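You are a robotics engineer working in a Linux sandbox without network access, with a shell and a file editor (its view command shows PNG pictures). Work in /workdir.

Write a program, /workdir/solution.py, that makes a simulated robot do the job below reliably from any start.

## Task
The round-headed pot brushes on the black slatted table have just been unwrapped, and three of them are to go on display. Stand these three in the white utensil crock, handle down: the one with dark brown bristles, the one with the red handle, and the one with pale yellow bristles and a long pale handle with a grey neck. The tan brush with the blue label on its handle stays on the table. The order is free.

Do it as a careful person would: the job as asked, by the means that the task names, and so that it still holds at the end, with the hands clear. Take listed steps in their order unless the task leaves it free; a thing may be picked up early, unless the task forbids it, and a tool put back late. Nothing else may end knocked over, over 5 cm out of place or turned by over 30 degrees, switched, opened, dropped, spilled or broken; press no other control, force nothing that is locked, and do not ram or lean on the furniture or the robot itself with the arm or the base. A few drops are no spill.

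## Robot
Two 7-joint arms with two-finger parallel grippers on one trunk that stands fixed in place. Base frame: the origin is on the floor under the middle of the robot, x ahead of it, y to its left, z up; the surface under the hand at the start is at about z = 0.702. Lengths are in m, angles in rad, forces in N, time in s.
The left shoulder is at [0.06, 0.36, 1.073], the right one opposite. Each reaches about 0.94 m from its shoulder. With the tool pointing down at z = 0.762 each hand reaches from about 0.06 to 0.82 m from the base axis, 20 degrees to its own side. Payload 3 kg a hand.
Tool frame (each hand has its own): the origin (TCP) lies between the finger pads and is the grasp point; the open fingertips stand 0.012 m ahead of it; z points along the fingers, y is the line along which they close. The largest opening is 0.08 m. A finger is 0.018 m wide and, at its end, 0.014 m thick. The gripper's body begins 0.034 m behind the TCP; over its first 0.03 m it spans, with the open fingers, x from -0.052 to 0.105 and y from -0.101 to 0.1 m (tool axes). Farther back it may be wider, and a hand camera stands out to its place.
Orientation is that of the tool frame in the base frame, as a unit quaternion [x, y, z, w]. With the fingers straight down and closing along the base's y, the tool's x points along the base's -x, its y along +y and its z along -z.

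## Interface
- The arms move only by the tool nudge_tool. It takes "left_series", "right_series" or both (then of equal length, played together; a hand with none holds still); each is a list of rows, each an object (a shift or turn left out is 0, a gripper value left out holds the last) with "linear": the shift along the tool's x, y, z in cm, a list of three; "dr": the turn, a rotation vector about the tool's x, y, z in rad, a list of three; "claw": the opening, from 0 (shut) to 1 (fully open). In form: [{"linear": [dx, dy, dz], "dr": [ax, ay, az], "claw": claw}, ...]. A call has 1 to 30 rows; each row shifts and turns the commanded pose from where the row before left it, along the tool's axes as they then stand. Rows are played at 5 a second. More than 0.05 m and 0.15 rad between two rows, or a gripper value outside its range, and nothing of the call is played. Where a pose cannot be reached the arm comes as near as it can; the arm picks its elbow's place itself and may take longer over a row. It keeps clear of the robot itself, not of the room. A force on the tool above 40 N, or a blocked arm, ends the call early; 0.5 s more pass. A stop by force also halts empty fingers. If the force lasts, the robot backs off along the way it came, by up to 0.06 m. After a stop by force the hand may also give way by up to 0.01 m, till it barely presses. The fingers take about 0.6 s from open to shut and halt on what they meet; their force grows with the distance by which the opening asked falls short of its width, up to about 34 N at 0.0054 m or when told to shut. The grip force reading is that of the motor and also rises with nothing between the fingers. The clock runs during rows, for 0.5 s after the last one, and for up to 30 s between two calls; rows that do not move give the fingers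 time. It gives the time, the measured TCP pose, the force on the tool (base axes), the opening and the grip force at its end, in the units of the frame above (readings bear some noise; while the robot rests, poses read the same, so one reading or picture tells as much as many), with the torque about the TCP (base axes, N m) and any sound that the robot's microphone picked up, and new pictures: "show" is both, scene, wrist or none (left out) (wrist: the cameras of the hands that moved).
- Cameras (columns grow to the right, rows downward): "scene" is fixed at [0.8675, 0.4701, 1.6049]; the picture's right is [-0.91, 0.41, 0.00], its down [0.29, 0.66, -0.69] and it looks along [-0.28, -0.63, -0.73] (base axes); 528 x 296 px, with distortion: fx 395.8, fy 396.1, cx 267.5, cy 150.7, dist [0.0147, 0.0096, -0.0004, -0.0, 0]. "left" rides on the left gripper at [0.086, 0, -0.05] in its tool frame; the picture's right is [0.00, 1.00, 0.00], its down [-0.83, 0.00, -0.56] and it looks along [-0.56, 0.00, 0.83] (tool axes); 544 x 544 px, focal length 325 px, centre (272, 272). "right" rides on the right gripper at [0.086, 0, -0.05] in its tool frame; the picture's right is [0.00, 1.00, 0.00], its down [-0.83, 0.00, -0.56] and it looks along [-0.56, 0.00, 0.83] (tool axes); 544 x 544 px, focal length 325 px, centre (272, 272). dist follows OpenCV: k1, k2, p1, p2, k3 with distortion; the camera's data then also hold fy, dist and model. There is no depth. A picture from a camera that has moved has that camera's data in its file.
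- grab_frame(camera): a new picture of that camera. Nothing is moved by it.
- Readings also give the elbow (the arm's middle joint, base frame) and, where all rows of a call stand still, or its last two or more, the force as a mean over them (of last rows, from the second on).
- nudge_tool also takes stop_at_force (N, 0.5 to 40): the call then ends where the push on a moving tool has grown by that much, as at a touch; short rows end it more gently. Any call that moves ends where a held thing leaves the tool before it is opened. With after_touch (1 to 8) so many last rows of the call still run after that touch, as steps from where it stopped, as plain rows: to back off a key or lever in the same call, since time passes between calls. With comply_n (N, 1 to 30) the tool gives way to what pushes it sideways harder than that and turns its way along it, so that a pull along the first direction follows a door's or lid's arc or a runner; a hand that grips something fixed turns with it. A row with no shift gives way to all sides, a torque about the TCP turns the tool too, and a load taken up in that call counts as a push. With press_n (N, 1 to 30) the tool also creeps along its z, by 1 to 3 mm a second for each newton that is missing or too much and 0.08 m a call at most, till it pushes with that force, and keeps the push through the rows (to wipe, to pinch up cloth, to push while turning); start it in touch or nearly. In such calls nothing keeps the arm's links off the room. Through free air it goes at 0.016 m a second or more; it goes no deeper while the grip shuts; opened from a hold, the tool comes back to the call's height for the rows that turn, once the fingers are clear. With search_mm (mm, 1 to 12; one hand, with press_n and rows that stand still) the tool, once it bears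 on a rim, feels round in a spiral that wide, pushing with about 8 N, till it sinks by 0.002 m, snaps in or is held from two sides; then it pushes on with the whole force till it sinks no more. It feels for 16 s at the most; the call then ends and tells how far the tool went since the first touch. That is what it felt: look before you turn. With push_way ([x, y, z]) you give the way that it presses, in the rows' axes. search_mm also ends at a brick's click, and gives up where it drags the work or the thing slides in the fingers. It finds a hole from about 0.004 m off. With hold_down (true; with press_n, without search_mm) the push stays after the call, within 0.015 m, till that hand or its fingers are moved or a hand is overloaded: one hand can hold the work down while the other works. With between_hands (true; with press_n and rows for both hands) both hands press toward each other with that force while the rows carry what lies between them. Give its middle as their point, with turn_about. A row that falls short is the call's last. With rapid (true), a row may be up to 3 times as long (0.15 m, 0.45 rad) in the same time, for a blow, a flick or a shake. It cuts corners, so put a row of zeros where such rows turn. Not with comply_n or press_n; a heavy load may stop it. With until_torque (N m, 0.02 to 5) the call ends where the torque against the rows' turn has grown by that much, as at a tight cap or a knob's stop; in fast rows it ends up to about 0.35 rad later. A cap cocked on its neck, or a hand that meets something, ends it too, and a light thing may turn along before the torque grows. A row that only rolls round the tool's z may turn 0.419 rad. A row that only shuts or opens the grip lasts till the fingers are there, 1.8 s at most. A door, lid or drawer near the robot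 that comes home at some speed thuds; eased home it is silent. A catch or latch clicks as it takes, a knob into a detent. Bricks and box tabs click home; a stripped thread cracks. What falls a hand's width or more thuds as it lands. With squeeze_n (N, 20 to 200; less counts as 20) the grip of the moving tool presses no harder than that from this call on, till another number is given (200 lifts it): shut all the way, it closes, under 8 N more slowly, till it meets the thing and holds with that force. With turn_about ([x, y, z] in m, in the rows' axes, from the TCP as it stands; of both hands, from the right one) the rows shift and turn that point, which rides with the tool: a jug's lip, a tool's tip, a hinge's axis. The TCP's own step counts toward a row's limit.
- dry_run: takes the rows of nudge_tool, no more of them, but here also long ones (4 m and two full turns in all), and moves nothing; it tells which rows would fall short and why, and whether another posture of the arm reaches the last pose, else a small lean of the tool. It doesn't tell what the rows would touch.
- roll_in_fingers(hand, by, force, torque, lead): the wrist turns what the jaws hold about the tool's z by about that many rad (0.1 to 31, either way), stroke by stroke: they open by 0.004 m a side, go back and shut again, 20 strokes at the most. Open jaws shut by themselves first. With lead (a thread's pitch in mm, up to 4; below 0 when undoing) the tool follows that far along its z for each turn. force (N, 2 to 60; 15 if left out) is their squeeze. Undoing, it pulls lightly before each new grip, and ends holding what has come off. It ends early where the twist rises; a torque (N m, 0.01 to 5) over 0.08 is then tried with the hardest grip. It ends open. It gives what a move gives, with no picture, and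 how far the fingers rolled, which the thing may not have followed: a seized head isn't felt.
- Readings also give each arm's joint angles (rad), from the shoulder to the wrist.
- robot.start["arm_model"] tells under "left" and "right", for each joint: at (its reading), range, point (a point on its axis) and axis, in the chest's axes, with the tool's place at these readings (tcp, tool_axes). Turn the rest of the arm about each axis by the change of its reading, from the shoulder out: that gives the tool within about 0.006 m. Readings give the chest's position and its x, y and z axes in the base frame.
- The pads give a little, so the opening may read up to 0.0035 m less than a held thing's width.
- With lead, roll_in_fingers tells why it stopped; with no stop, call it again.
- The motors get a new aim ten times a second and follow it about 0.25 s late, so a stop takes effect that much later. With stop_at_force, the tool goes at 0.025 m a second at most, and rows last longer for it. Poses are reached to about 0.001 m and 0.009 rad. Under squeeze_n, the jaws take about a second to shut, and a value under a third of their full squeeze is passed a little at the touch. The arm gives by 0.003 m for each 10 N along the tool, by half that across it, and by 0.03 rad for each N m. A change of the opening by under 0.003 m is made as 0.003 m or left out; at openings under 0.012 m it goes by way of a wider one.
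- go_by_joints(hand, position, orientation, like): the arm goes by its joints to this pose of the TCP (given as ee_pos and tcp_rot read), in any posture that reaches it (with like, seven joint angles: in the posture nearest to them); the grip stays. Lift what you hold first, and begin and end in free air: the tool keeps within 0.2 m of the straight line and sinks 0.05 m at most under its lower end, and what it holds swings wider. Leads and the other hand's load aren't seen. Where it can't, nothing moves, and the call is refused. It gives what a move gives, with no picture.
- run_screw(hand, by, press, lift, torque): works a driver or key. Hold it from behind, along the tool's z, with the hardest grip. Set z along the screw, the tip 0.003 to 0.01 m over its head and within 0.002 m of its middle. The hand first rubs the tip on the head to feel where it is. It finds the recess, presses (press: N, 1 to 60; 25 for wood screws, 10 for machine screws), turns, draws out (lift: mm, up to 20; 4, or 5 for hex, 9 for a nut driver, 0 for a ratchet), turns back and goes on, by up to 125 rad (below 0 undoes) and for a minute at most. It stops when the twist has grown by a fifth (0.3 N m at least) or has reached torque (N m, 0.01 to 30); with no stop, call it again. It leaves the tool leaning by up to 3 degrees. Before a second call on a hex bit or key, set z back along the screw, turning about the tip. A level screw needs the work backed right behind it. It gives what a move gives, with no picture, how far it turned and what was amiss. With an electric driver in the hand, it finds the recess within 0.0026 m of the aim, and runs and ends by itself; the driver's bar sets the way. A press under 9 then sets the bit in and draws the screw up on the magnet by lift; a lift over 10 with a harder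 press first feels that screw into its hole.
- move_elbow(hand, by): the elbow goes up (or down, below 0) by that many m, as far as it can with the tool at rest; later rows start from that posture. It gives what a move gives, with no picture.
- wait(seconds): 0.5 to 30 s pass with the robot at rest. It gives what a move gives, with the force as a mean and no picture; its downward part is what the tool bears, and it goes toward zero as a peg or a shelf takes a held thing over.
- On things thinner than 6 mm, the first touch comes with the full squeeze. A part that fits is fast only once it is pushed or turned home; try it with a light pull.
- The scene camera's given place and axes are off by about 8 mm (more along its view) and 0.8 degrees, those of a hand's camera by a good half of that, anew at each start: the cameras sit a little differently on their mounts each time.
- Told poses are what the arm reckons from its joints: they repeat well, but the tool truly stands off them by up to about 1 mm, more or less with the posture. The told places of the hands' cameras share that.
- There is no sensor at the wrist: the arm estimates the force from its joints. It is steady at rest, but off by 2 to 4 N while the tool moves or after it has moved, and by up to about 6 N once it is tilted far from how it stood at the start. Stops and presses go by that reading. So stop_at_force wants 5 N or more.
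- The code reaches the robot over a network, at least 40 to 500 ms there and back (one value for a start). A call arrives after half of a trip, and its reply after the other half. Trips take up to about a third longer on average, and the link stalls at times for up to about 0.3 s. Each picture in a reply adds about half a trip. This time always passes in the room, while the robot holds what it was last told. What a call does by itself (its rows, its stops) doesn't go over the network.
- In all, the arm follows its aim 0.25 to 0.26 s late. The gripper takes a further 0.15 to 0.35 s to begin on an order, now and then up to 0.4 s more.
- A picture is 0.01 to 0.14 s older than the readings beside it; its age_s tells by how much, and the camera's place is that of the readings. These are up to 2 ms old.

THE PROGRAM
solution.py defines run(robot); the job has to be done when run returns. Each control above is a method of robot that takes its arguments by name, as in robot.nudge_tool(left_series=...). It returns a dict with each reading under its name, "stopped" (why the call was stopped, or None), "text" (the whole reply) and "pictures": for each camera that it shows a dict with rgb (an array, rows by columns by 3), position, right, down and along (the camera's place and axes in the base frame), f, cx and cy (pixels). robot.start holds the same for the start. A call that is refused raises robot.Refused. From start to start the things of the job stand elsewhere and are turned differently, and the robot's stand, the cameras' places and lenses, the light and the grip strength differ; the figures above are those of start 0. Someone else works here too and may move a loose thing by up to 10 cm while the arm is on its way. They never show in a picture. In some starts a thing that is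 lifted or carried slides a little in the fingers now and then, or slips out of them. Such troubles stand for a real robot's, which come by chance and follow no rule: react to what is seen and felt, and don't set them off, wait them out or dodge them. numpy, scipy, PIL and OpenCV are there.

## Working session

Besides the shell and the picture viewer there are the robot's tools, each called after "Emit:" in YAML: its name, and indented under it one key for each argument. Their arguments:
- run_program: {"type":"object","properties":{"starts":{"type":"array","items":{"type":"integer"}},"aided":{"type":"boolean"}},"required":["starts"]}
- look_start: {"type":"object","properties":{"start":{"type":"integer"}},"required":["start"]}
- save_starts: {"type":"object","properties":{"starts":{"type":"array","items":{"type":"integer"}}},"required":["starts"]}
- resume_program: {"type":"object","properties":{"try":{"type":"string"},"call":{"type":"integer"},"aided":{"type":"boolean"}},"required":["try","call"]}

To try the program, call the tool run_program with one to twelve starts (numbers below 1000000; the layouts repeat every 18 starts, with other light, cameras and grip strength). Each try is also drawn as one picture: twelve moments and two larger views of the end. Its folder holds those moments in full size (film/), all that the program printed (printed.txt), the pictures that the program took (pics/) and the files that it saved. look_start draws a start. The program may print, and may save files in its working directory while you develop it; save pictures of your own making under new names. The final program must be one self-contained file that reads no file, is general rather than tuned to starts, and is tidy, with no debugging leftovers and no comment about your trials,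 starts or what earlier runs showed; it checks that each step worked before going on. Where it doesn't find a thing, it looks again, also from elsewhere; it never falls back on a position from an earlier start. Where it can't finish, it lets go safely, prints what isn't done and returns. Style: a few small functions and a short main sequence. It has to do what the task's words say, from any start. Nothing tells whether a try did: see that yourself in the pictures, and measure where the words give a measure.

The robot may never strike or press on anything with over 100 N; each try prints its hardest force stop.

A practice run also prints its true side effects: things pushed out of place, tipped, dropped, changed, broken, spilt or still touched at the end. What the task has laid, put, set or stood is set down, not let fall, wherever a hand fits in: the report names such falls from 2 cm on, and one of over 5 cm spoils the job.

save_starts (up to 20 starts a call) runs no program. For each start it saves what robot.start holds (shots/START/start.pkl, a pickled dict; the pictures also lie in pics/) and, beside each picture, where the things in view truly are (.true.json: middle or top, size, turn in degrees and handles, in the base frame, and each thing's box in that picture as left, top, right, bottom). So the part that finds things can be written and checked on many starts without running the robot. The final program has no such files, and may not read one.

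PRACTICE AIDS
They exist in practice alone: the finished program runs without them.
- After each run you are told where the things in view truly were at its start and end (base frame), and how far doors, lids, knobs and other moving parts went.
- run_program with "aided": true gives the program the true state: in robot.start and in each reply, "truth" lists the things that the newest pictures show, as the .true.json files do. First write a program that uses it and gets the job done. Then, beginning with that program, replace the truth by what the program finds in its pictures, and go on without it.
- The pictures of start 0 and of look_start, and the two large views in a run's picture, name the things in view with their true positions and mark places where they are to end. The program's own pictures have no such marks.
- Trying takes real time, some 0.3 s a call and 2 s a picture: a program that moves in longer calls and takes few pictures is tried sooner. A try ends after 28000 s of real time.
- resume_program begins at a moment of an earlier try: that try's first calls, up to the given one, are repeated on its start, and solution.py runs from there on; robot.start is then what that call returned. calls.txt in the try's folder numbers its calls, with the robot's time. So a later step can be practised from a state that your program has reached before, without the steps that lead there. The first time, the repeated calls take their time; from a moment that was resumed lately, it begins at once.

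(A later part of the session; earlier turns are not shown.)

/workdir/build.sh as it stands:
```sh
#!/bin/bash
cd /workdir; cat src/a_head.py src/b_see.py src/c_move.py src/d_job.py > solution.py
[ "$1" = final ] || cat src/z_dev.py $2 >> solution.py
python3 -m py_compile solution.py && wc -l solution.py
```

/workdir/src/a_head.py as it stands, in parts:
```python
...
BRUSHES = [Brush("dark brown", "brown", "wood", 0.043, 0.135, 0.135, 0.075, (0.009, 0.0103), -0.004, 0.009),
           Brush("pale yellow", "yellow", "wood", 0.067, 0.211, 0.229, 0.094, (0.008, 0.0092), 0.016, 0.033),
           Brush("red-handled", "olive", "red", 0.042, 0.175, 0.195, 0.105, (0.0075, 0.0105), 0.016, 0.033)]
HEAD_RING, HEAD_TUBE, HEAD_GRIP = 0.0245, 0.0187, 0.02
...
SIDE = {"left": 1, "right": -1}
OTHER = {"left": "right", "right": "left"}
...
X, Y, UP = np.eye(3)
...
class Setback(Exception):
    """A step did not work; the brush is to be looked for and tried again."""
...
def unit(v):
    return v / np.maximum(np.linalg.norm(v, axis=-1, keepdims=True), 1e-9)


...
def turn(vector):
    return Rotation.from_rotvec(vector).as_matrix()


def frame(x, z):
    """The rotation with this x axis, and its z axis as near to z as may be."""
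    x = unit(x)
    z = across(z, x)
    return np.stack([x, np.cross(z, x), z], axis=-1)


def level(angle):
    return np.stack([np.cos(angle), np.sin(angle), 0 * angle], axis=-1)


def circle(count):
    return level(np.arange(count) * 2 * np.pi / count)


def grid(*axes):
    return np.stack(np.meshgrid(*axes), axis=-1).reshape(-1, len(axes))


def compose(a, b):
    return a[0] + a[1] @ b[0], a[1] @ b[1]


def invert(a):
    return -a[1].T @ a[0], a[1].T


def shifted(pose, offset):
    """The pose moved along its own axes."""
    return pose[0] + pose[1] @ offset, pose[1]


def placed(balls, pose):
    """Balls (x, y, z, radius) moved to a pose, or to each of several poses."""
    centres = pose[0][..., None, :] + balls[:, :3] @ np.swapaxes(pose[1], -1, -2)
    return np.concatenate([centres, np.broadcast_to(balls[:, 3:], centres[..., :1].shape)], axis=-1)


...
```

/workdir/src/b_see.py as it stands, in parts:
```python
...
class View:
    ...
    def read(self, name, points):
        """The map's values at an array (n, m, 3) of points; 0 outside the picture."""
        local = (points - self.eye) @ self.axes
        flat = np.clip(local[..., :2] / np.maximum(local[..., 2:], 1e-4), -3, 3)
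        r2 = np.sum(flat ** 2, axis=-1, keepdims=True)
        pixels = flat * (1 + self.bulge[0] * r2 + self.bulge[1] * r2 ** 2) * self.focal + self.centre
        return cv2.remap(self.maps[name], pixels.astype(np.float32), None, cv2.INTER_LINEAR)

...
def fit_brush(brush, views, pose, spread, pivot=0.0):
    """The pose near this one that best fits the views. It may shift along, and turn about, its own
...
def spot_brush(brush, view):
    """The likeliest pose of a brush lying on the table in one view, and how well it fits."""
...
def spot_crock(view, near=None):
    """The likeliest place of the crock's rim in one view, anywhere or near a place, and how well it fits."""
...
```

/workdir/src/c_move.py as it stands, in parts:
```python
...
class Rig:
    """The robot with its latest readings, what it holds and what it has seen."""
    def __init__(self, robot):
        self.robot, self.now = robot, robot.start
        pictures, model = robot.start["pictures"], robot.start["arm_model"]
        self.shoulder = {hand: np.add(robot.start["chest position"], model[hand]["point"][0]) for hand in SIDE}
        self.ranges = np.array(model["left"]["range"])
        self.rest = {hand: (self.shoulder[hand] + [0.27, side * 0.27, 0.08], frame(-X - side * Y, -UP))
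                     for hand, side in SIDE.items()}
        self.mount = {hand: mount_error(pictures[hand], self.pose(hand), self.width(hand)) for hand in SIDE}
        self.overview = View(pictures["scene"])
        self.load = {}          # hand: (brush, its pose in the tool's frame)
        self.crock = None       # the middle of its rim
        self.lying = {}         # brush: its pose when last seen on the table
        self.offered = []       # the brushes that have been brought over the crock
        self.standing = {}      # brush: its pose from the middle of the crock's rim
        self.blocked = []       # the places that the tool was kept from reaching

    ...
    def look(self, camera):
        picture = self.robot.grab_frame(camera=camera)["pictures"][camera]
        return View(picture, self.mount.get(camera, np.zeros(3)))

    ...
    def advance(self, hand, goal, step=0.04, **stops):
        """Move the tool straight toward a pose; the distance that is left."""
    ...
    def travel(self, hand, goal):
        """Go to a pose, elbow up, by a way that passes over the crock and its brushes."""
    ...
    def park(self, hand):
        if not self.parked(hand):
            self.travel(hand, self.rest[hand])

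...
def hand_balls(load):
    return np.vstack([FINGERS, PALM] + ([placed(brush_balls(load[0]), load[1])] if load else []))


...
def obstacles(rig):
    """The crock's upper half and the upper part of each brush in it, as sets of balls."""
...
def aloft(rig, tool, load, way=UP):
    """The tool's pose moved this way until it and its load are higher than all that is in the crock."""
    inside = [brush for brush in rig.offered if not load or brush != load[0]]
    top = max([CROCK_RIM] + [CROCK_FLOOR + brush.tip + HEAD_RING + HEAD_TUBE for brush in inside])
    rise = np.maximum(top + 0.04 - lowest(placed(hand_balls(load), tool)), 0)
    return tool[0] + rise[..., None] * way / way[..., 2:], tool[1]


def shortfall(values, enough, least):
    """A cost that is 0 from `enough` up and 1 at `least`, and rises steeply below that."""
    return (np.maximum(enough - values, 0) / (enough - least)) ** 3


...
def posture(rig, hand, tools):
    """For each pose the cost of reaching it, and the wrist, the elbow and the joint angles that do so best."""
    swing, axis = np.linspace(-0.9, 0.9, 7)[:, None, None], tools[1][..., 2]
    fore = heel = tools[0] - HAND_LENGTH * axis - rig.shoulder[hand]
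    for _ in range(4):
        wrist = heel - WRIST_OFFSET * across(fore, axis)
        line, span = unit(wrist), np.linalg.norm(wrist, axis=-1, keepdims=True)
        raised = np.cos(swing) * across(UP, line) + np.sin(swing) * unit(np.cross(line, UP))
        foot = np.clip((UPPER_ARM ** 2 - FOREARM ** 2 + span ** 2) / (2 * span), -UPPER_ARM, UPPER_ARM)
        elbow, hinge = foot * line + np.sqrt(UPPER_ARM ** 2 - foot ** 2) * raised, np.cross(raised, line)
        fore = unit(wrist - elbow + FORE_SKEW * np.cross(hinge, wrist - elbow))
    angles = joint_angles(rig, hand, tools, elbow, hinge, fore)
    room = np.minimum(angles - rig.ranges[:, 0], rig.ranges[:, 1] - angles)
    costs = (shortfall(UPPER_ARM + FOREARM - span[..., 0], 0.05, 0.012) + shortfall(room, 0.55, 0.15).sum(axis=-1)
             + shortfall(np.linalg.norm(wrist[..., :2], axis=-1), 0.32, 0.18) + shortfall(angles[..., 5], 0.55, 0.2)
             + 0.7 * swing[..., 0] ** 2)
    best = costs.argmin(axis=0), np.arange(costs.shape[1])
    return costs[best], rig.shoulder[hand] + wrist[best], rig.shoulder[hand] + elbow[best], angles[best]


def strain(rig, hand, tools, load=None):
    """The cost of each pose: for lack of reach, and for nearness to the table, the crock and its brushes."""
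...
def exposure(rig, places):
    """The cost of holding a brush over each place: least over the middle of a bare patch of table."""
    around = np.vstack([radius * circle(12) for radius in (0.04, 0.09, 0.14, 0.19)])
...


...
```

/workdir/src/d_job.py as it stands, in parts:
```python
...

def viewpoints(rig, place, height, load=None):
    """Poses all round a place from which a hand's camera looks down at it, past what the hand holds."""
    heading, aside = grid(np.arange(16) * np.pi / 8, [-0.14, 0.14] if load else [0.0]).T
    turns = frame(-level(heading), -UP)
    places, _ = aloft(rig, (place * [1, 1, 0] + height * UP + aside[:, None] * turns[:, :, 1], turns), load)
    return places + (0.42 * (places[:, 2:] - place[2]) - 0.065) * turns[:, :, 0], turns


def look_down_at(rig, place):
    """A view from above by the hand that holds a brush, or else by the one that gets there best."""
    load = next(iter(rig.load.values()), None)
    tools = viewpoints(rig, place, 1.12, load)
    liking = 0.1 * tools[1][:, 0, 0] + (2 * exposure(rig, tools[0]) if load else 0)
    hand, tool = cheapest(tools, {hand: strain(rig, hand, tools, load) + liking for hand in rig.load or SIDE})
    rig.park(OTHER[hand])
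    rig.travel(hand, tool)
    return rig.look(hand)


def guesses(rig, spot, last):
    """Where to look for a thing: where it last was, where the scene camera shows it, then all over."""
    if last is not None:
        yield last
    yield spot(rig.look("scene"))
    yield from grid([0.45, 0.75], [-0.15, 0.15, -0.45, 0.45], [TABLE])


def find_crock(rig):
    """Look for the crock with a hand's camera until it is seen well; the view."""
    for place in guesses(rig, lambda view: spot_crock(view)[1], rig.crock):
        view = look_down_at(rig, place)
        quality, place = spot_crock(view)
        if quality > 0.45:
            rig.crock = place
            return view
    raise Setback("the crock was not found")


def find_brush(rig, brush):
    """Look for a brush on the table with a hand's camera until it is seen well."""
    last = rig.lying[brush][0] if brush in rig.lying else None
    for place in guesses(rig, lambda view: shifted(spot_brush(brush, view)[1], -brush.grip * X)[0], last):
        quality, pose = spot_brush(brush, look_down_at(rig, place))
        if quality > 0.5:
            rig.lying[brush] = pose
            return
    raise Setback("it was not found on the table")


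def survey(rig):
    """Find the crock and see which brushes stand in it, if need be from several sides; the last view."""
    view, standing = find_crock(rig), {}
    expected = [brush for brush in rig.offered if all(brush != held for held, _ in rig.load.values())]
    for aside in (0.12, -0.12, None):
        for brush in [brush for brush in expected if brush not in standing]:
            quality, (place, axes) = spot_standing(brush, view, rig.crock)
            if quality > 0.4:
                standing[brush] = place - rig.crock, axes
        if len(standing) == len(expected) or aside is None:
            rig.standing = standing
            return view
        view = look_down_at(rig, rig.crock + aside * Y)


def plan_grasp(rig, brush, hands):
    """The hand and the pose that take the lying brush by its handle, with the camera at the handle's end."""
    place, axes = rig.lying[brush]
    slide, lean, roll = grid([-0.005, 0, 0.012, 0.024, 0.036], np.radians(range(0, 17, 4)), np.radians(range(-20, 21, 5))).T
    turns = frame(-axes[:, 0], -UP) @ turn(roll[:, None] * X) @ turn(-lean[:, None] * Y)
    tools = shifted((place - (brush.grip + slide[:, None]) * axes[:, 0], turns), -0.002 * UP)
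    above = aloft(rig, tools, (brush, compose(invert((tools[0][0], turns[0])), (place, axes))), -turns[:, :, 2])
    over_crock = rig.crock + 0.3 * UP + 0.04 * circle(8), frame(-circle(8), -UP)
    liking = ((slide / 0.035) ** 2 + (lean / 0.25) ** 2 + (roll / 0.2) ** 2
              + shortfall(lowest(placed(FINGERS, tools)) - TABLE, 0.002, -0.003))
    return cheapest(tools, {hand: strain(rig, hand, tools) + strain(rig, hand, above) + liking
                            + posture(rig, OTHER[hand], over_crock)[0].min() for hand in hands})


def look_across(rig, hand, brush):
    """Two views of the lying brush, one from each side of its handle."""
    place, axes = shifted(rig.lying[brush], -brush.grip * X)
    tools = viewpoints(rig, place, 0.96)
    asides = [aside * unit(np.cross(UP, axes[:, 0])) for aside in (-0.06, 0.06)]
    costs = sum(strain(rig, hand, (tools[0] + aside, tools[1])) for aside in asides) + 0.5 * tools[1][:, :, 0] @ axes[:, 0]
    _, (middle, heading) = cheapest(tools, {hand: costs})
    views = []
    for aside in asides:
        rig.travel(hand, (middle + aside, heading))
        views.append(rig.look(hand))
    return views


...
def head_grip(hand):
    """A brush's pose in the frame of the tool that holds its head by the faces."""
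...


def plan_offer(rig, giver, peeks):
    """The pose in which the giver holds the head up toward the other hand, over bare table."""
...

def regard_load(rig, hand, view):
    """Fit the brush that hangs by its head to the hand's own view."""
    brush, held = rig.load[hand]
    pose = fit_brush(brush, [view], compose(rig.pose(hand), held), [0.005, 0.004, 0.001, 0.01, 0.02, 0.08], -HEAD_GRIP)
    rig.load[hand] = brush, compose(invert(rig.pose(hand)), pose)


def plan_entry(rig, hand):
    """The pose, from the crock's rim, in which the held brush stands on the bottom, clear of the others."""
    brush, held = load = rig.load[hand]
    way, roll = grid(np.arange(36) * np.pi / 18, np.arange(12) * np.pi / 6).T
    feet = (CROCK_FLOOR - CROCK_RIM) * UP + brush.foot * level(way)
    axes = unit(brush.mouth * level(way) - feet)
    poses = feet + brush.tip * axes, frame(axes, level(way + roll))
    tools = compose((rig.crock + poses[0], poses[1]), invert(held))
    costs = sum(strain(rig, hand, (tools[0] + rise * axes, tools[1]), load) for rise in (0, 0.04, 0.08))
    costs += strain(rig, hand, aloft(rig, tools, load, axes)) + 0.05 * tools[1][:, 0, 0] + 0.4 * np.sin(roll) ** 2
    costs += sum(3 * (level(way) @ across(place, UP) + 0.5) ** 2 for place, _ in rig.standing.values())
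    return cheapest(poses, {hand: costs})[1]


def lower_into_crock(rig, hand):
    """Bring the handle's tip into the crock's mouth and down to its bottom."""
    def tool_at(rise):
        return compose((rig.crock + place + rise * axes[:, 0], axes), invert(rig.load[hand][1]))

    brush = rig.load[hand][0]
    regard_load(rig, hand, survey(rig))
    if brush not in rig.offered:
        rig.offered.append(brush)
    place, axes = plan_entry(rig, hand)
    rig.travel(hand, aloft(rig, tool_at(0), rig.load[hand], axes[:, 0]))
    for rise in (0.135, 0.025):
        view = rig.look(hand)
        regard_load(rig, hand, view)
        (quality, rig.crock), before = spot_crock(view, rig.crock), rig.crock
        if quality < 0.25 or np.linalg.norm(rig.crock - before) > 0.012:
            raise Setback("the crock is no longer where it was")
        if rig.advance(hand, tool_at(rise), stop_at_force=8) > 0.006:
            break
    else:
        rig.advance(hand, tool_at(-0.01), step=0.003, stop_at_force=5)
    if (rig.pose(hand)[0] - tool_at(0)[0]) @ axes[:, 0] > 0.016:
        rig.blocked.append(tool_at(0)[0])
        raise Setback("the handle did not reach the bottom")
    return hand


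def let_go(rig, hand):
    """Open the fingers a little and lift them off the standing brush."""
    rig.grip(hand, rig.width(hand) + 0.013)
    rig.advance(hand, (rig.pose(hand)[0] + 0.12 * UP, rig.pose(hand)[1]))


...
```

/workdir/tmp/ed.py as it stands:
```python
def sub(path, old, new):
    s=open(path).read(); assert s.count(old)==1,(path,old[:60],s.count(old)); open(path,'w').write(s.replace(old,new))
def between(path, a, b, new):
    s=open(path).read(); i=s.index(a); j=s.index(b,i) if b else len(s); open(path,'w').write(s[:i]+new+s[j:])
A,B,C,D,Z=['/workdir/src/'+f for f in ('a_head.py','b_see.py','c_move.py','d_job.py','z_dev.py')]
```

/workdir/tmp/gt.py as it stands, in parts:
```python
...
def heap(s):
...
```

```bash
cd /workdir/tmp && python3 - <<'EOF'
from ed import *
between(D,'def viewpoints','def guesses','''def viewpoints(rig, place, height, load=None):
    """Poses all round a place from which a hand's camera looks at it past the hand's load; a cost for their lean."""
    heading, lean, aside = grid(np.arange(16) * np.pi / 8, [0, 0.15, 0.3, 0.45], [-0.14, 0.14] if load else [0]).T
    turns = frame(-level(heading), -UP) @ turn(-lean[:, None] * Y)
    sight = turns @ [0.42, 0, -1]
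    places = place - 0.065 * turns[:, :, 0] + aside[:, None] * turns[:, :, 1]
    return aloft(rig, (places + sight * (height - places[:, 2:]) / sight[:, 2:], turns), load, sight), 2 * lean ** 2


def look_down_at(rig, place):
    """A view from above by the hand that holds a brush, or else by the one that gets there best."""
    load = next(iter(rig.load.values()), None)
    tools, liking = viewpoints(rig, place, 1.12, load)
    liking += 0.1 * tools[1][:, 0, 0] + (2 * exposure(rig, tools[0]) if load else 0)
    hand, tool = cheapest(tools, {hand: strain(rig, hand, tools, load) + liking for hand in rig.load or SIDE})
    rig.park(OTHER[hand])
    rig.travel(hand, tool)
    return rig.look(hand)


''')
sub(D,'if quality > 0.45:\n            rig.crock','if quality > 0.38:\n            rig.crock')
between(D,'def find_brush','def survey','''def find_brush(rig, brush):
    """Look for a brush on the table with a hand's camera until it is seen well."""
    last = by_the_handle(brush, rig.lying[brush])[0] if brush in rig.lying else None
    for place in guesses(rig, lambda view: by_the_handle(brush, spot_brush(brush, view)[1])[0], last):
        quality, pose = spot_brush(brush, look_down_at(rig, place))
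        if quality > 0.58:
            rig.lying[brush] = pose
            return
    raise Setback("it was not found on the table")


''')
sub(D,'''    place, axes = shifted(rig.lying[brush], -brush.grip * X)
    tools = viewpoints(rig, place, 0.96)
''','''    place, axes = by_the_handle(brush, rig.lying[brush])
    tools, costs = viewpoints(rig, place, 0.96)
''')
sub(D,'    costs = sum(strain(rig, hand, (tools[0] + aside','    costs += sum(strain(rig, hand, (tools[0] + aside')
sub(D,'place, axes = shifted(rig.lying[brush], -brush.grip * X)','place, axes = by_the_handle(brush, rig.lying[brush])')
sub(A,'def placed(','''def by_the_handle(brush, pose):
    return shifted(pose, -brush.grip * X)


def placed(''')
sub(D,'''    """Find the crock and see which brushes stand in it, if need be from several sides; the last view."""''','''    """Find the crock and see which brushes stand in it, if need be from several sides."""''')
sub(D,'''            rig.standing = standing
            return view
        view = look_down_at(rig, rig.crock + aside * Y)
''','''            break
        view = look_down_at(rig, rig.crock + aside * Y)
    rig.standing = standing
''')
between(D,'def regard_load','def plan_entry','')
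between(D,'def lower_into_crock','def let_go','''def check_aim(rig, hand):
    """See anew how the brush hangs in the fingers and where the crock is."""
    (brush, held), view = rig.load[hand], rig.look(hand)
    pose = fit_brush(brush, [view], compose(rig.pose(hand), held), [0.005, 0.004, 0.001, 0.01, 0.02, 0.08], -HEAD_GRIP)
    rig.load[hand] = brush, compose(invert(rig.pose(hand)), pose)
    quality, place = spot_crock(view, rig.crock)
    if quality < 0.28 or np.linalg.norm(place - rig.crock) > 0.012:
        survey(rig)
        raise Setback("the crock is no longer where it was")
    rig.crock = place


def lower_into_crock(rig, hand):
    """Bring the handle's tip into the crock's mouth and down to its bottom."""
    def tool_at(rise):
        return compose((rig.crock + place + rise * axes[:, 0], axes), invert(rig.load[hand][1]))

    place, axes = plan_entry(rig, hand)
    rig.offered.add(rig.load[hand][0])
    rig.travel(hand, aloft(rig, tool_at(0), rig.load[hand], axes[:, 0]))
    for rise in (0.135, 0.025):
        check_aim(rig, hand)
        if rig.advance(hand, tool_at(rise), stop_at_force=8) > 0.006:
            break
    else:
        rig.advance(hand, tool_at(-0.01), step=0.003, stop_at_force=5)
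    if (rig.pose(hand)[0] - tool_at(0)[0]) @ axes[:, 0] > 0.016:
        rig.blocked.append(tool_at(0)[0])
        raise Setback("the handle did not reach the bottom")
    return hand


''')
sub(C,'self.offered = []       #','self.offered = set()    #')
EOF
cd .. && ./build.sh && python3 - <<'EOF'
import sys,pickle;sys.path.insert(0,'/workdir/tmp')
import gt
exec(''.join(open('/workdir/src/'+f).read() for f in ('a_head.py','b_see.py','c_move.py','d_job.py')))
np.set_printoptions(precision=2,suppress=True,linewidth=200)
class R: pass
_ch=cheapest
def cheapest(p,c):
    r=_ch(p,c);COST.append(f'{r[0][0]}{c[r[0]].min():.1f}');return r
Rig.travel=lambda *a:None;Rig.look=lambda *a:None;Rig.park=lambda *a:None
for s in range(18):
    r=R();r.start=pickle.load(open(f'shots/{s}/start.pkl','rb'));rig=Rig(r);H,c=gt.heap(s);rig.crock=np.r_[c[:2],.862];o=f'{s:2d}'
    for b,k in zip(BRUSHES,['coir','nylon','red']):
        COST=[];rig.load={};look_down_at(rig,rig.crock)
        rig.lying[b]=H[k][1]-.006*unit(H[k][1]-H[k][0]),frame(H[k][1]-H[k][0],UP)
        look_down_at(rig,by_the_handle(b,rig.lying[b])[0])
        h,g=plan_grasp(rig,b,SIDE);look_across(rig,h,b);rig.load={h:(b,compose(invert(g),rig.lying[b]))}
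        of=plan_offer(rig,h,([0.11, 0, -0.11], [-0.03, 0, -0.1]));t=OTHER[h];rig.load={t:(b,head_grip(t))}
        p,ax=plan_entry(rig,t);rig.offered.add(b);way=unit(p*[1,1,0])
        lean={'coir':.17,'nylon':.36,'red':.36}[k];u=unit(UP+lean*way);rig.standing[b]=(-0.151*UP-(0 if k=='coir' else .008)*way+b.tip*u,frame(u,way))
        o+=' | '+' '.join(COST)+f' {of[0][:2]} {np.degrees(np.arctan2(way[1],way[0])):4.0f}'
    print(o)
EOF
```

```text
823 solution.py
 0 | l-0.1 r-0.1 r0.1 r-0.5 r0.9 l0.7 [ 0.6 -0.1] -100 | l-0.1 r-0.1 r0.0 r-0.5 r0.9 l1.5 [ 0.6  -0.12]  110 | l-0.1 r-0.1 r0.1 r-0.5 r0.9 l3.8 [ 0.65 -0.13]   10
 1 | l-0.1 l-0.1 r0.4 r-0.5 r0.7 l0.7 [ 0.6  -0.11]   80 | l-0.1 r-0.1 r0.0 r-0.5 r0.6 l2.7 [ 0.55 -0.07] -160 | l-0.1 r-0.1 r0.4 r-0.5 r0.6 l18.3 [ 0.55 -0.08]   60
 2 | r-0.1 l-0.1 l2.2 l-0.3 l1.4 r0.7 [0.6 0. ]   80 | r-0.1 l-0.1 l1.9 l-0.3 l1.3 r1.5 [0.63 0.01]  -70 | r-0.1 l-0.1 l2.2 l-0.2 l1.3 r3.8 [ 0.7  -0.03] -170
 3 | l-0.1 l-0.1 r0.4 r-0.5 r1.4 l0.7 [0.5  0.04]  -80 | l-0.1 r-0.1 r0.0 r-0.5 r1.3 l1.5 [ 0.63 -0.41]   70 | l-0.1 r-0.1 r0.9 r-0.5 r1.4 l3.8 [ 0.54 -0.47]  170
 4 | l-0.1 l-0.1 l0.5 l-0.3 l0.3 r0.7 [ 0.45 -0.39]  100 | l-0.1 r-0.1 r0.1 r-0.5 r0.2 l1.6 [ 0.5  -0.42] -120 | l-0.1 r-0.1 l1.1 l-0.4 l0.3 r3.0 [ 0.45 -0.37]  -20
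 5 | l-0.1 l-0.1 l0.1 l-0.5 l0.2 r0.7 [0.5 0.3]  100 | l-0.1 l-0.1 l0.1 l-0.5 l0.1 r1.5 [0.45 0.32] -110 | l-0.1 l-0.1 l0.1 l-0.5 l0.1 r4.1 [0.45 0.33]  -20
 6 | l-0.1 l-0.1 l0.0 l-0.4 l0.4 r0.8 [ 0.5 -0.1]   50 | l-0.1 r-0.1 r0.0 r-0.5 r0.3 l1.5 [ 0.45 -0.17] -100 | l-0.1 l-0.1 r0.0 r-0.5 r0.4 l3.8 [ 0.45 -0.18]  160
 7 | l-0.1 l-0.1 l0.1 l-0.5 l0.8 r3.4 [ 0.5  -0.35]   10 | l-0.1 l-0.1 r0.0 r-0.5 r0.6 l1.6 [ 0.55 -0.42]  160 | l-0.1 l-0.1 l0.1 l-0.5 l0.8 r9.4 [ 0.5  -0.37]  -90
 8 | l-0.1 r-0.1 r0.1 r-0.5 r0.8 l0.7 [ 0.5  -0.15] -100 | l-0.1 r-0.1 r0.0 r-0.5 r0.7 l1.5 [ 0.55 -0.12]  110 | l-0.1 r-0.1 r0.1 r-0.5 r0.7 l3.8 [ 0.5  -0.18]   10
 9 | l-0.1 l-0.1 r0.4 r-0.5 r0.4 l0.7 [ 0.5  -0.11]   80 | l-0.1 r-0.1 r0.0 r-0.5 r0.4 l1.6 [0.5  0.03] -140 | l-0.1 r-0.1 r0.4 r-0.5 r0.4 l13.0 [0.55 0.02]    0
10 | l-0.1 l-0.1 l0.0 l-0.5 l0.6 r1.6 [ 0.55 -0.05]   50 | l-0.1 l-0.1 r0.0 r-0.5 r0.4 l1.5 [ 0.5  -0.02] -100 | l-0.1 l-0.1 l0.0 l-0.5 l0.5 r6.7 [ 0.51 -0.03]  160
11 | l-0.1 l-0.1 r0.4 r-0.5 r0.9 l0.7 [ 0.6  -0.01] -100 | l-0.1 r-0.1 r0.0 r-0.5 r0.9 l1.5 [ 0.6  -0.02]  110 | l-0.1 r-0.1 r0.4 r-0.5 r1.0 l3.8 [0.65 0.02]   10
12 | l-0.1 l-0.1 l0.0 l-0.5 l1.1 r0.7 [ 0.6 -0.1]   80 | l-0.1 l-0.1 l0.0 l-0.5 l1.0 r1.5 [ 0.65 -0.03]  -70 | l-0.1 l-0.1 l0.0 l-0.5 l1.1 r3.8 [ 0.64 -0.03] -170
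13 | l-0.1 l-0.1 l0.0 l-0.4 l1.1 r0.7 [0.5  0.15]   80 | l-0.1 r-0.1 r0.0 r-0.5 r1.1 l1.5 [0.55 0.08]  -70 | l-0.1 l-0.1 l0.1 l-0.5 l1.0 r3.8 [0.45 0.13] -170
14 | l-0.1 l-0.1 r0.4 r-0.5 r1.4 l0.7 [ 0.5  -0.21]   80 | l-0.1 r-0.1 r0.0 r-0.5 r1.4 l1.6 [ 0.5  -0.22] -130 | l-0.1 r-0.1 r0.4 r-0.5 r1.4 l9.7 [ 0.45 -0.23]  -10
15 | l-0.1 l-0.1 l0.2 l-0.5 l0.4 r4.2 [0.55 0.05]   40 | l-0.1 l-0.1 l0.1 l-0.5 l0.4 r8.9 [0.5  0.07]  -60 | l-0.1 l-0.1 l0.1 l-0.5 l0.4 r10.8 [0.5  0.08]  140
16 | l-0.1 l-0.1 r0.4 r-0.5 r0.5 l0.7 [ 0.5  -0.01]  -80 | l-0.1 r-0.1 r0.0 r-0.5 r0.5 l1.5 [ 0.5  -0.02]   70 | l-0.1 r-0.1 r0.5 r-0.5 r0.4 l3.8 [0.5  0.02]  170
17 | l-0.1 r-0.1 r0.1 r-0.5 r0.4 l0.7 [ 0.45 -0.45]  -80 | l-0.1 r-0.1 r0.0 r-0.5 r0.2 l1.5 [ 0.45 -0.47]   70 | l-0.1 r-0.1 r0.1 r-0.5 r0.3 l3.8 [ 0.45 -0.48]  170
```

```bash
cd /workdir/tmp && python3 - <<'EOF'
from ed import *
sub(C,'axis=-1), 0.32, 0.18)','axis=-1), 0.25, 0.13)')
sub(D,'''    over_crock = rig.crock + 0.3 * UP + 0.04 * circle(8), frame(-circle(8), -UP)
''','''    over_crock = aloft(rig, (rig.crock + 0.04 * circle(8), frame(-circle(8), -UP)), (brush, head_grip("left")))
''')
EOF
cat > t11.py <<'EOF'
import sys,pickle;sys.path.insert(0,'/workdir/tmp')
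import gt
exec(''.join(open('/workdir/src/'+f).read() for f in ('a_head.py','b_see.py','c_move.py','d_job.py')))
np.set_printoptions(precision=2,suppress=True,linewidth=200)
class R: pass
_ch=cheapest
def cheapest(p,c):
    r=_ch(p,c);COST.append(f'{r[0][0]}{c[r[0]].min():.1f}');return r
Rig.travel=lambda *a:None;Rig.look=lambda *a:None;Rig.park=lambda *a:None
def gap(rig,tool,load):
    b=placed(hand_balls(load),tool);return [int(1000*(cdist(b[:,:3],o[:,:3])-o[:,3]-b[:,3:]).min()) for o in obstacles(rig)]
for s in map(int,sys.argv[1:]) if sys.argv[1:] else range(18):
    r=R();r.start=pickle.load(open(f'/workdir/shots/{s}/start.pkl','rb'));rig=Rig(r);H,c=gt.heap(s);rig.crock=np.r_[c[:2],.862];o=f'{s:2d}'
    for b,k in zip(BRUSHES,['coir','nylon','red']):
        COST=[];rig.load={}
        rig.lying[b]=H[k][1]-.006*unit(H[k][1]-H[k][0]),frame(H[k][1]-H[k][0],UP)
        h,g=plan_grasp(rig,b,SIDE);rig.load={h:(b,compose(invert(g),rig.lying[b]))};gc=strain(rig,h,(g[0][None],g[1][None]))[0]
        of=plan_offer(rig,h,([0.11, 0, -0.11], [-0.03, 0, -0.1]));t=OTHER[h];rig.load={t:(b,head_grip(t))}
        p,ax=plan_entry(rig,t);way=unit(p*[1,1,0]);T=compose((rig.crock+p,ax),invert(head_grip(t)));U=aloft(rig,T,rig.load[t],ax[:,0])
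        pc=posture(rig,t,(np.array([T[0],U[0]]),np.array([T[1]]*2)))[0];G=np.min([gap(rig,(T[0]+x*ax[:,0],T[1]),rig.load[t]) for x in np.arange(0,.2,.01)],0)
        rig.offered.add(b)
        lean={'coir':.17,'nylon':.36,'red':.36}[k];u=unit(UP+lean*way);rig.standing[b]=(-0.151*UP-(0 if k=='coir' else .008)*way+b.tip*u,frame(u,way))
        o+=' | '+' '.join(COST)+f' g{gc:.1f} {pc} {G} {np.degrees(np.arctan2(way[1],way[0])):4.0f} r{np.degrees(np.arccos(abs(ax[:,2]@way))):.0f}'
    print(o)
EOF
python3 t11.py
```

```text
 0 | r0.1 r0.9 l0.7 g0.0 [0. 0.] [6] -100 r5 | r0.0 r0.9 l1.5 g0.0 [0. 0.] [12 17]  110 r6 | r0.1 r0.9 l3.8 g0.1 [0. 0.] [ 9  3 14]   10 r6
 1 | r0.4 r0.7 l0.7 g0.2 [0. 0.] [6]   80 r5 | r0.0 r0.6 l2.7 g0.0 [0.   0.48] [12  7] -160 r6 | r1.0 r0.6 l18.3 g0.2 [0.  0.1] [  9 -19  27]   60 r6
 2 | l2.2 l1.4 r0.7 g0.6 [0. 0.] [6]   80 r5 | l1.9 l1.3 r1.5 g0.8 [0. 0.] [12 17]  -70 r6 | l2.2 l1.3 r3.8 g0.8 [0. 0.] [ 9  3 14] -170 r6
 3 | r0.4 r1.4 l0.7 g0.2 [0. 0.] [6]  -80 r5 | r0.0 r1.3 l1.5 g0.0 [0. 0.] [12 17]   70 r6 | r0.9 r1.2 l3.8 g0.7 [0. 0.] [ 9  3 14]  170 r6
 4 | l0.5 l0.3 r0.7 g0.1 [0. 0.] [6]  100 r5 | r0.1 r0.2 l1.6 g0.1 [0. 0.] [11 14] -120 r6 | l1.1 l0.3 r3.0 g0.3 [0. 0.] [ 9  7 14]  -20 r6
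 5 | l0.1 l0.2 r0.7 g0.1 [0. 0.] [6]  100 r5 | l0.1 l0.1 r1.5 g0.1 [0. 0.] [12 17] -110 r6 | l0.1 l0.1 r4.1 g0.1 [0.   0.16] [ 8  2 15]  -20 r31
 6 | l0.0 l0.3 r0.8 g0.0 [0.06 0.  ] [6]   50 r5 | r0.0 r0.3 l1.5 g0.0 [0. 0.] [12 17] -100 r6 | r0.0 r0.4 l3.8 g0.0 [0. 0.] [ 9  3 14]  160 r6
 7 | l0.1 l0.8 r3.3 g0.0 [0.91 0.08] [6]   10 r5 | l0.0 l0.8 r6.4 g0.0 [1.53 0.03] [11  3]  120 r6 | l0.0 l0.8 r8.2 g0.0 [1.87 0.06] [ 9  3 27] -100 r6
 8 | r0.1 r0.8 l0.7 g0.0 [0. 0.] [6] -100 r5 | r0.0 r0.7 l1.5 g0.0 [0. 0.] [12 17]  110 r6 | r0.1 r0.7 l3.8 g0.1 [0. 0.] [ 9  3 14]   10 r6
 9 | r0.4 r0.4 l0.7 g0.2 [0. 0.] [6]   80 r5 | r0.0 r0.3 l1.6 g0.0 [0. 0.] [12 14] -140 r6 | r0.4 r0.4 l13.0 g0.2 [0.   4.37] [ 9 -9 27]    0 r6
10 | l0.0 l0.6 r1.6 g0.0 [0.37 0.  ] [6]   50 r5 | l0.0 l0.3 r4.0 g0.0 [0.84 0.  ] [12  7]  -70 r6 | l0.0 l0.4 r5.5 g0.0 [1.16 0.02] [ 9  7 29]  170 r6
11 | r0.4 r0.9 l0.7 g0.2 [0. 0.] [6] -100 r5 | r0.0 r0.9 l1.5 g0.0 [0. 0.] [12 17]  110 r6 | r0.4 r1.0 l3.8 g0.2 [0. 0.] [ 9  3 14]   10 r6
12 | l0.0 l1.1 r0.7 g0.0 [0. 0.] [6]   80 r5 | l0.0 l1.0 r1.5 g0.0 [0. 0.] [12 17]  -70 r6 | l0.0 l1.0 r3.8 g0.0 [0.02 0.  ] [ 9  3 14] -170 r6
13 | l0.0 l1.1 r0.7 g0.0 [0. 0.] [6]   80 r5 | r0.0 r1.1 l1.5 g0.0 [0. 0.] [12 17]  -70 r6 | l0.1 l0.9 r3.8 g0.0 [0. 0.] [ 9  3 14] -170 r6
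14 | r0.4 r1.4 l0.7 g0.2 [0. 0.] [6]   80 r5 | r0.0 r1.4 l1.6 g0.0 [0.   0.02] [12 17] -130 r6 | r0.4 r1.4 l9.7 g0.2 [0.   3.56] [ 9 -4 29]  -10 r6
15 | l0.2 l0.4 r3.9 g0.0 [1.13 0.12] [6]   40 r5 | l0.0 l0.3 r7.4 g0.0 [1.92 0.08] [12  3]  -70 r6 | l0.0 l0.3 r9.1 g0.0 [2.2 0.1] [ 9  3 27]  150 r6
16 | r0.4 r0.5 l0.7 g0.2 [0. 0.] [6]  -80 r5 | r0.0 r0.4 l1.5 g0.0 [0. 0.] [12 17]   70 r6 | r0.5 r0.3 l3.8 g0.3 [0. 0.] [ 9  3 14]  170 r6
17 | r0.1 r0.4 l0.7 g0.0 [0. 0.] [6]  -80 r5 | r0.0 r0.2 l1.5 g0.0 [0. 0.] [12 17]   70 r6 | r0.1 r0.3 l3.8 g0.1 [0. 0.] [ 9  3 14]  170 r6
```

```bash
cd /workdir/tmp && python3 - <<'EOF'
from ed import *
sub(C,'shortfall(room, 0.55, 0.15)','shortfall(room, 0.45, 0.06)')
sub(D,'''    over_crock = aloft(rig, (rig.crock + 0.04 * circle(8), frame(-circle(8), -UP)), (brush, head_grip("left")))
''','''    over_crock = aloft(rig, (rig.crock + 0.08 * circle(8), frame(circle(8) * 0 - X, -UP)), (brush, head_grip("left")))
''')
sub(D,'over_crock)[0].min()','over_crock)[0].mean()')
EOF
python3 t11.py; python3 -c "
import gt
for s in range(18): H,c=gt.heap(s);print(s,c[:2].round(2),H['red'][1][:2].round(2),end='; ')"
```

```text
 0 | r0.1 r0.9 l0.7 g0.0 [0. 0.] [6] -100 r5 | r0.0 r0.9 l1.5 g0.0 [0. 0.] [12 17]  110 r6 | r0.1 r0.9 l3.8 g0.1 [0. 0.] [ 9  3 14]   10 r6
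 1 | l0.8 l0.6 r1.5 g0.1 [0.32 0.  ] [6]   10 r5 | l1.2 l0.6 r3.9 g0.5 [0.82 0.03] [12  7]  130 r6 | l1.2 l0.6 r5.1 g0.3 [1.04 0.08] [ 9  7 29] -110 r6
 2 | l1.5 l1.4 r0.7 g0.5 [0. 0.] [6]   80 r5 | l1.7 l1.3 r1.5 g0.5 [0. 0.] [12 17]  -70 r6 | l3.5 l1.3 r3.8 g0.5 [0. 0.] [ 9  3 14] -170 r6
 3 | r0.4 r1.3 l0.7 g0.2 [0. 0.] [6]  -80 r5 | r0.1 r1.2 l1.5 g0.0 [0. 0.] [12 17]   70 r6 | l1.1 l1.2 r4.1 g0.3 [0.12 0.  ] [ 8  2 15]  160 r31
 4 | l0.5 l0.3 r0.7 g0.1 [0. 0.] [6]  100 r5 | r0.6 r0.2 l1.6 g0.1 [0. 0.] [11 14] -120 r6 | l1.1 l0.3 r3.0 g0.3 [0. 0.] [ 9  7 14]  -20 r6
 5 | l0.1 l0.2 r0.7 g0.1 [0. 0.] [6]  100 r5 | l0.1 l0.1 r1.5 g0.1 [0. 0.] [12 17] -110 r6 | l0.3 l0.1 r4.1 g0.1 [0.   0.16] [ 8  2 15]  -20 r31
 6 | r0.0 r0.4 l0.7 g0.0 [0. 0.] [6] -100 r5 | r0.0 r0.2 l1.5 g0.0 [0. 0.] [12 17]  110 r6 | r0.0 r0.3 l3.8 g0.0 [0. 0.] [ 9  3 14]   10 r6
 7 | l0.4 l0.8 r1.9 g0.0 [0.48 0.01] [6]   10 r5 | l0.1 l0.8 r4.7 g0.0 [1.11 0.09] [12  7]  130 r6 | l0.1 l0.8 r6.0 g0.0 [1.36 0.15] [ 9  7 29] -110 r6
 8 | r0.1 r0.8 l0.7 g0.0 [0. 0.] [6] -100 r5 | r0.0 r0.7 l1.5 g0.0 [0. 0.] [12 17]  110 r6 | r0.1 r0.7 l3.8 g0.1 [0. 0.] [ 9  3 14]   10 r6
 9 | r0.4 r0.3 l0.7 g0.2 [0. 0.] [6]   80 r5 | r0.7 r0.3 l1.6 g0.0 [0. 0.] [12 14] -140 r6 | l1.2 l0.3 r3.1 g0.3 [0.1 0. ] [ 9  7 14]  -40 r6
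10 | l0.1 l0.5 r0.9 g0.0 [0.13 0.  ] [6]   50 r5 | r0.0 r0.4 l1.5 g0.0 [0. 0.] [12 17] -100 r6 | l0.0 l0.4 r4.9 g0.0 [0.5 0. ] [ 9  3 14]  160 r6
11 | r0.4 r0.9 l0.7 g0.2 [0. 0.] [6] -100 r5 | r0.0 r0.9 l1.5 g0.0 [0. 0.] [12 17]  110 r6 | r0.4 r1.0 l3.8 g0.2 [0. 0.] [ 9  3 14]   10 r6
12 | l0.0 l1.1 r0.7 g0.0 [0. 0.] [6]   80 r5 | l0.0 l1.0 r1.5 g0.0 [0. 0.] [12 17]  -70 r6 | l0.0 l1.0 r3.8 g0.0 [0. 0.] [ 9  3 14] -170 r6
13 | l0.0 l1.0 r0.7 g0.0 [0. 0.] [6]   80 r5 | r0.0 r1.1 l1.5 g0.0 [0. 0.] [12 17]  -70 r6 | l0.1 l0.9 r3.8 g0.0 [0. 0.] [ 9  3 14] -170 r6
14 | r0.4 r1.4 l0.7 g0.2 [0. 0.] [6]   80 r5 | r0.3 r1.4 l1.6 g0.0 [0.   0.02] [12 17] -130 r6 | l1.3 l1.4 r4.3 g0.3 [0.29 0.  ] [ 9  3 14]  -30 r6
15 | l0.5 l0.4 r2.3 g0.0 [0.63 0.02] [6]   40 r5 | l0.2 l0.3 r5.5 g0.0 [1.14 0.08] [12  3]  -70 r6 | l0.2 l0.3 r6.9 g0.0 [1.34 0.1 ] [ 9  3 27]  150 r6
16 | r0.4 r0.4 l0.7 g0.2 [0. 0.] [6]  -80 r5 | r0.0 r0.4 l1.5 g0.0 [0. 0.] [12 17]   70 r6 | r0.7 r0.3 l3.8 g0.3 [0. 0.] [ 9  3 14]  170 r6
17 | r0.1 r0.4 l0.7 g0.0 [0. 0.] [6]  -80 r5 | r0.0 r0.2 l1.5 g0.0 [0. 0.] [12 17]   70 r6 | r0.4 r0.3 l3.8 g0.1 [0. 0.] [ 9  3 14]  170 r6
0 [ 0.48 -0.05] [ 0.88 -0.02]; 1 [ 0.38 -0.28] [0.88 0.03]; 2 [ 0.69 -0.19] [0.67 0.18]; 3 [ 0.42 -0.15] [0.88 0.03]; 4 [ 0.54 -0.09] [0.88 0.03]; 5 [0.53 0.03] [0.67 0.64]; 6 [ 0.34 -0.08] [0.83 0.03]; 7 [ 0.37 -0.29] [0.83 0.08]; 8 [ 0.39 -0.11] [ 0.88 -0.02]; 9 [ 0.38 -0.22] [0.88 0.03]; 10 [ 0.32 -0.11] [0.83 0.08]; 11 [ 0.48 -0.03] [0.88 0.03]; 12 [ 0.43 -0.04] [0.83 0.08]; 13 [0.44 0.01] [0.83 0.03]; 14 [ 0.34 -0.22] [0.88 0.03]; 15 [ 0.3  -0.17] [0.83 0.18]; 16 [ 0.41 -0.14] [0.88 0.03]; 17 [ 0.43 -0.13] [ 0.88 -0.02]; 
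```

```bash
cd /workdir/tmp && python3 - <<'EOF'
from ed import *
sub(D,'frame(circle(8) * 0 - X, -UP)','frame(np.tile(-X, (8, 1)), -UP)')
EOF
cd .. && ./build.sh
```

```text
823 solution.py
```

Emit:
run_program:
  starts: [199,202,203,201,205,207,212,231]
  aided: true

```text
start 199: the program ran to its end; ended at 345 s after 159 calls; force stops 0; side effects: none; picture: runs/009_start199/film.png
truly, at the start (base frame, m): coir pot brush middle [0.827, 0.021, 0.746], turned 16.0 degrees; utensil crock middle [0.38, -0.284, 0.782], turned 86.0 degrees; nylon pot brush middle [0.798, -0.052, 0.739], turned 4.0 degrees; red-handled pot brush middle [0.806, 0.001, 0.716], turned 21.0 degrees
truly, at the end (base frame, m): coir pot brush middle [0.396, -0.281, 0.799], turned 3.0 degrees; utensil crock middle [0.38, -0.284, 0.782], turned 86.0 degrees; nylon pot brush middle [0.373, -0.327, 0.842], turned -99.0 degrees; red-handled pot brush middle [0.352, -0.256, 0.827], turned 127.0 degrees
Setback with the dark brown brush: it slipped out of the fingers.
Setback with the dark brown brush: the hand was held up.
All three brushes stand in the crock.

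start 202: the program ran to its end; ended at 229 s after 121 calls; force stops 0; side effects: none; picture: runs/009_start202/film.png
truly, at the start (base frame, m): coir pot brush middle [0.827, 0.021, 0.746], turned 16.0 degrees; utensil crock middle [0.541, -0.09, 0.782], turned -141.0 degrees; nylon pot brush middle [0.798, -0.052, 0.739], turned 4.0 degrees; red-handled pot brush middle [0.806, 0.001, 0.716], turned 21.0 degrees
truly, at the end (base frame, m): coir pot brush middle [0.538, -0.074, 0.799], turned 95.0 degrees; utensil crock middle [0.541, -0.09, 0.782], turned -141.0 degrees; nylon pot brush middle [0.521, -0.129, 0.843], turned -120.0 degrees; red-handled pot brush middle [0.577, -0.104, 0.827], turned -21.0 degrees
All three brushes stand in the crock.

start 203: the program ran to its end; ended at 253 s after 122 calls; force stops 0; side effects: none; picture: runs/009_start203/film.png
truly, at the start (base frame, m): coir pot brush middle [0.64, 0.6, 0.746], turned 61.0 degrees; utensil crock middle [0.532, 0.028, 0.782], turned 66.0 degrees; nylon pot brush middle [0.672, 0.528, 0.739], turned 49.0 degrees; red-handled pot brush middle [0.64, 0.571, 0.716], turned 66.0 degrees
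truly, at the end (base frame, m): coir pot brush middle [0.528, 0.044, 0.799], turned 108.0 degrees; utensil crock middle [0.532, 0.028, 0.782], turned 66.0 degrees; nylon pot brush middle [0.567, 0.005, 0.842], turned -22.0 degrees; red-handled pot brush middle [0.502, 0.003, 0.827], turned -135.0 degrees
All three brushes stand in the crock.

start 201: the program ran to its end; ended at 237 s after 121 calls; force stops 0; side effects: none; picture: runs/009_start201/film.png
truly, at the start (base frame, m): coir pot brush middle [0.827, 0.021, 0.746], turned 16.0 degrees; utensil crock middle [0.421, -0.153, 0.782], turned 70.0 degrees; nylon pot brush middle [0.798, -0.052, 0.739], turned 4.0 degrees; red-handled pot brush middle [0.806, 0.001, 0.716], turned 21.0 degrees; sauce ladle sleeve middle [0.649, -0.285, 0.709]
truly, at the end (base frame, m): coir pot brush middle [0.424, -0.169, 0.799], turned -86.0 degrees; utensil crock middle [0.421, -0.153, 0.782], turned 70.0 degrees; nylon pot brush middle [0.441, -0.115, 0.843], turned 60.0 degrees; red-handled pot brush middle [0.384, -0.141, 0.827], turned 160.0 degrees
All three brushes stand in the crock.

start 205: the program ran to its end; ended at 684 s after 331 calls; force stops 0; side effects: none; picture: runs/009_start205/film.png
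truly, at the start (base frame, m): coir pot brush middle [0.777, 0.071, 0.746], turned 16.0 degrees; utensil crock middle [0.367, -0.292, 0.782], turned -174.0 degrees; nylon pot brush middle [0.748, -0.002, 0.739], turned 4.0 degrees; red-handled pot brush middle [0.756, 0.051, 0.716], turned 21.0 degrees; sauce ladle sleeve middle [0.599, -0.235, 0.709]; flat brush sleeve middle [0.678, -0.3, 0.71]
truly, at the end (base frame, m): coir pot brush middle [0.363, -0.297, 0.8], turned -89.0 degrees; utensil crock middle [0.369, -0.293, 0.782], turned -173.0 degrees; nylon pot brush middle [0.394, -0.307, 0.827], turned 13.0 degrees; red-handled pot brush middle [0.356, -0.254, 0.827], turned 101.0 degrees
Setback with the dark brown brush: it slipped out of the fingers.
Setback with the dark brown brush: the hand was held up.
Setback with the dark brown brush: the hand was held up.
Setback with the dark brown brush: it slipped out of the fingers.
Setback with the red-handled brush: the hand was held up.
Setback with the red-handled brush: the hand was held up.
Setback with the dark brown brush: it slipped out of the fingers.
Setback with the dark brown brush: the handle did not reach the bottom.
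All three brushes stand in the crock.

start 207: the program ran to its end; ended at 255 s after 123 calls; force stops 0; side effects: none; picture: runs/009_start207/film.png
truly, at the start (base frame, m): coir pot brush middle [0.827, 0.021, 0.746], turned 16.0 degrees; utensil crock middle [0.378, -0.221, 0.782], turned 141.0 degrees; nylon pot brush middle [0.798, -0.052, 0.739], turned 4.0 degrees; red-handled pot brush middle [0.806, 0.001, 0.716], turned 21.0 degrees; sauce ladle sleeve middle [0.649, -0.285, 0.709]; flat brush sleeve middle [0.728, -0.35, 0.71]; laundry brush middle [0.825, -0.289, 0.738], turned 5.0 degrees; laundry brush sleeve middle [0.822, -0.289, 0.718]
truly, at the end (base frame, m): coir pot brush middle [0.38, -0.237, 0.799], turned -88.0 degrees; utensil crock middle [0.378, -0.221, 0.782], turned 141.0 degrees; nylon pot brush middle [0.398, -0.182, 0.842], turned 56.0 degrees; red-handled pot brush middle [0.341, -0.21, 0.827], turned 161.0 degrees
All three brushes stand in the crock.

start 212: the program ran to its end; ended at 303 s after 142 calls; force stops 0; side effects: none; picture: runs/009_start212/film.png
truly, at the start (base frame, m): coir pot brush middle [0.827, 0.021, 0.746], turned 16.0 degrees; utensil crock middle [0.342, -0.223, 0.782], turned 87.0 degrees; nylon pot brush middle [0.798, -0.052, 0.739], turned 4.0 degrees; red-handled pot brush middle [0.806, 0.001, 0.716], turned 21.0 degrees
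truly, at the end (base frame, m): coir pot brush middle [0.344, -0.239, 0.799], turned -75.0 degrees; utensil crock middle [0.342, -0.223, 0.782], turned 87.0 degrees; nylon pot brush middle [0.363, -0.185, 0.843], turned 60.0 degrees; red-handled pot brush middle [0.31, -0.199, 0.827], turned 143.0 degrees
Setback with the pale yellow brush: it slipped out of the fingers.
All three brushes stand in the crock.

start 231: the program ran to its end; ended at 254 s after 139 calls; force stops 0; side effects: none; picture: runs/009_start231/film.png
truly, at the start (base frame, m): coir pot brush middle [0.777, 0.171, 0.746], turned 16.0 degrees; utensil crock middle [0.295, -0.169, 0.782], turned 126.0 degrees; nylon pot brush middle [0.748, 0.098, 0.739], turned 4.0 degrees; red-handled pot brush middle [0.756, 0.151, 0.716], turned 21.0 degrees; sauce ladle sleeve middle [0.599, -0.135, 0.709]; flat brush sleeve middle [0.678, -0.2, 0.71]; laundry brush middle [0.775, -0.139, 0.738], turned 5.0 degrees; laundry brush sleeve middle [0.772, -0.139, 0.718]; ladle sleeve middle [0.799, -0.073, 0.711]
truly, at the end (base frame, m): coir pot brush middle [0.307, -0.159, 0.799], turned 38.0 degrees; utensil crock middle [0.295, -0.169, 0.782], turned 126.0 degrees; nylon pot brush middle [0.258, -0.147, 0.842], turned 127.0 degrees; red-handled pot brush middle [0.305, -0.207, 0.827], turned -62.0 degrees
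Setback with the dark brown brush: it slipped out of the fingers.
All three brushes stand in the crock.
```

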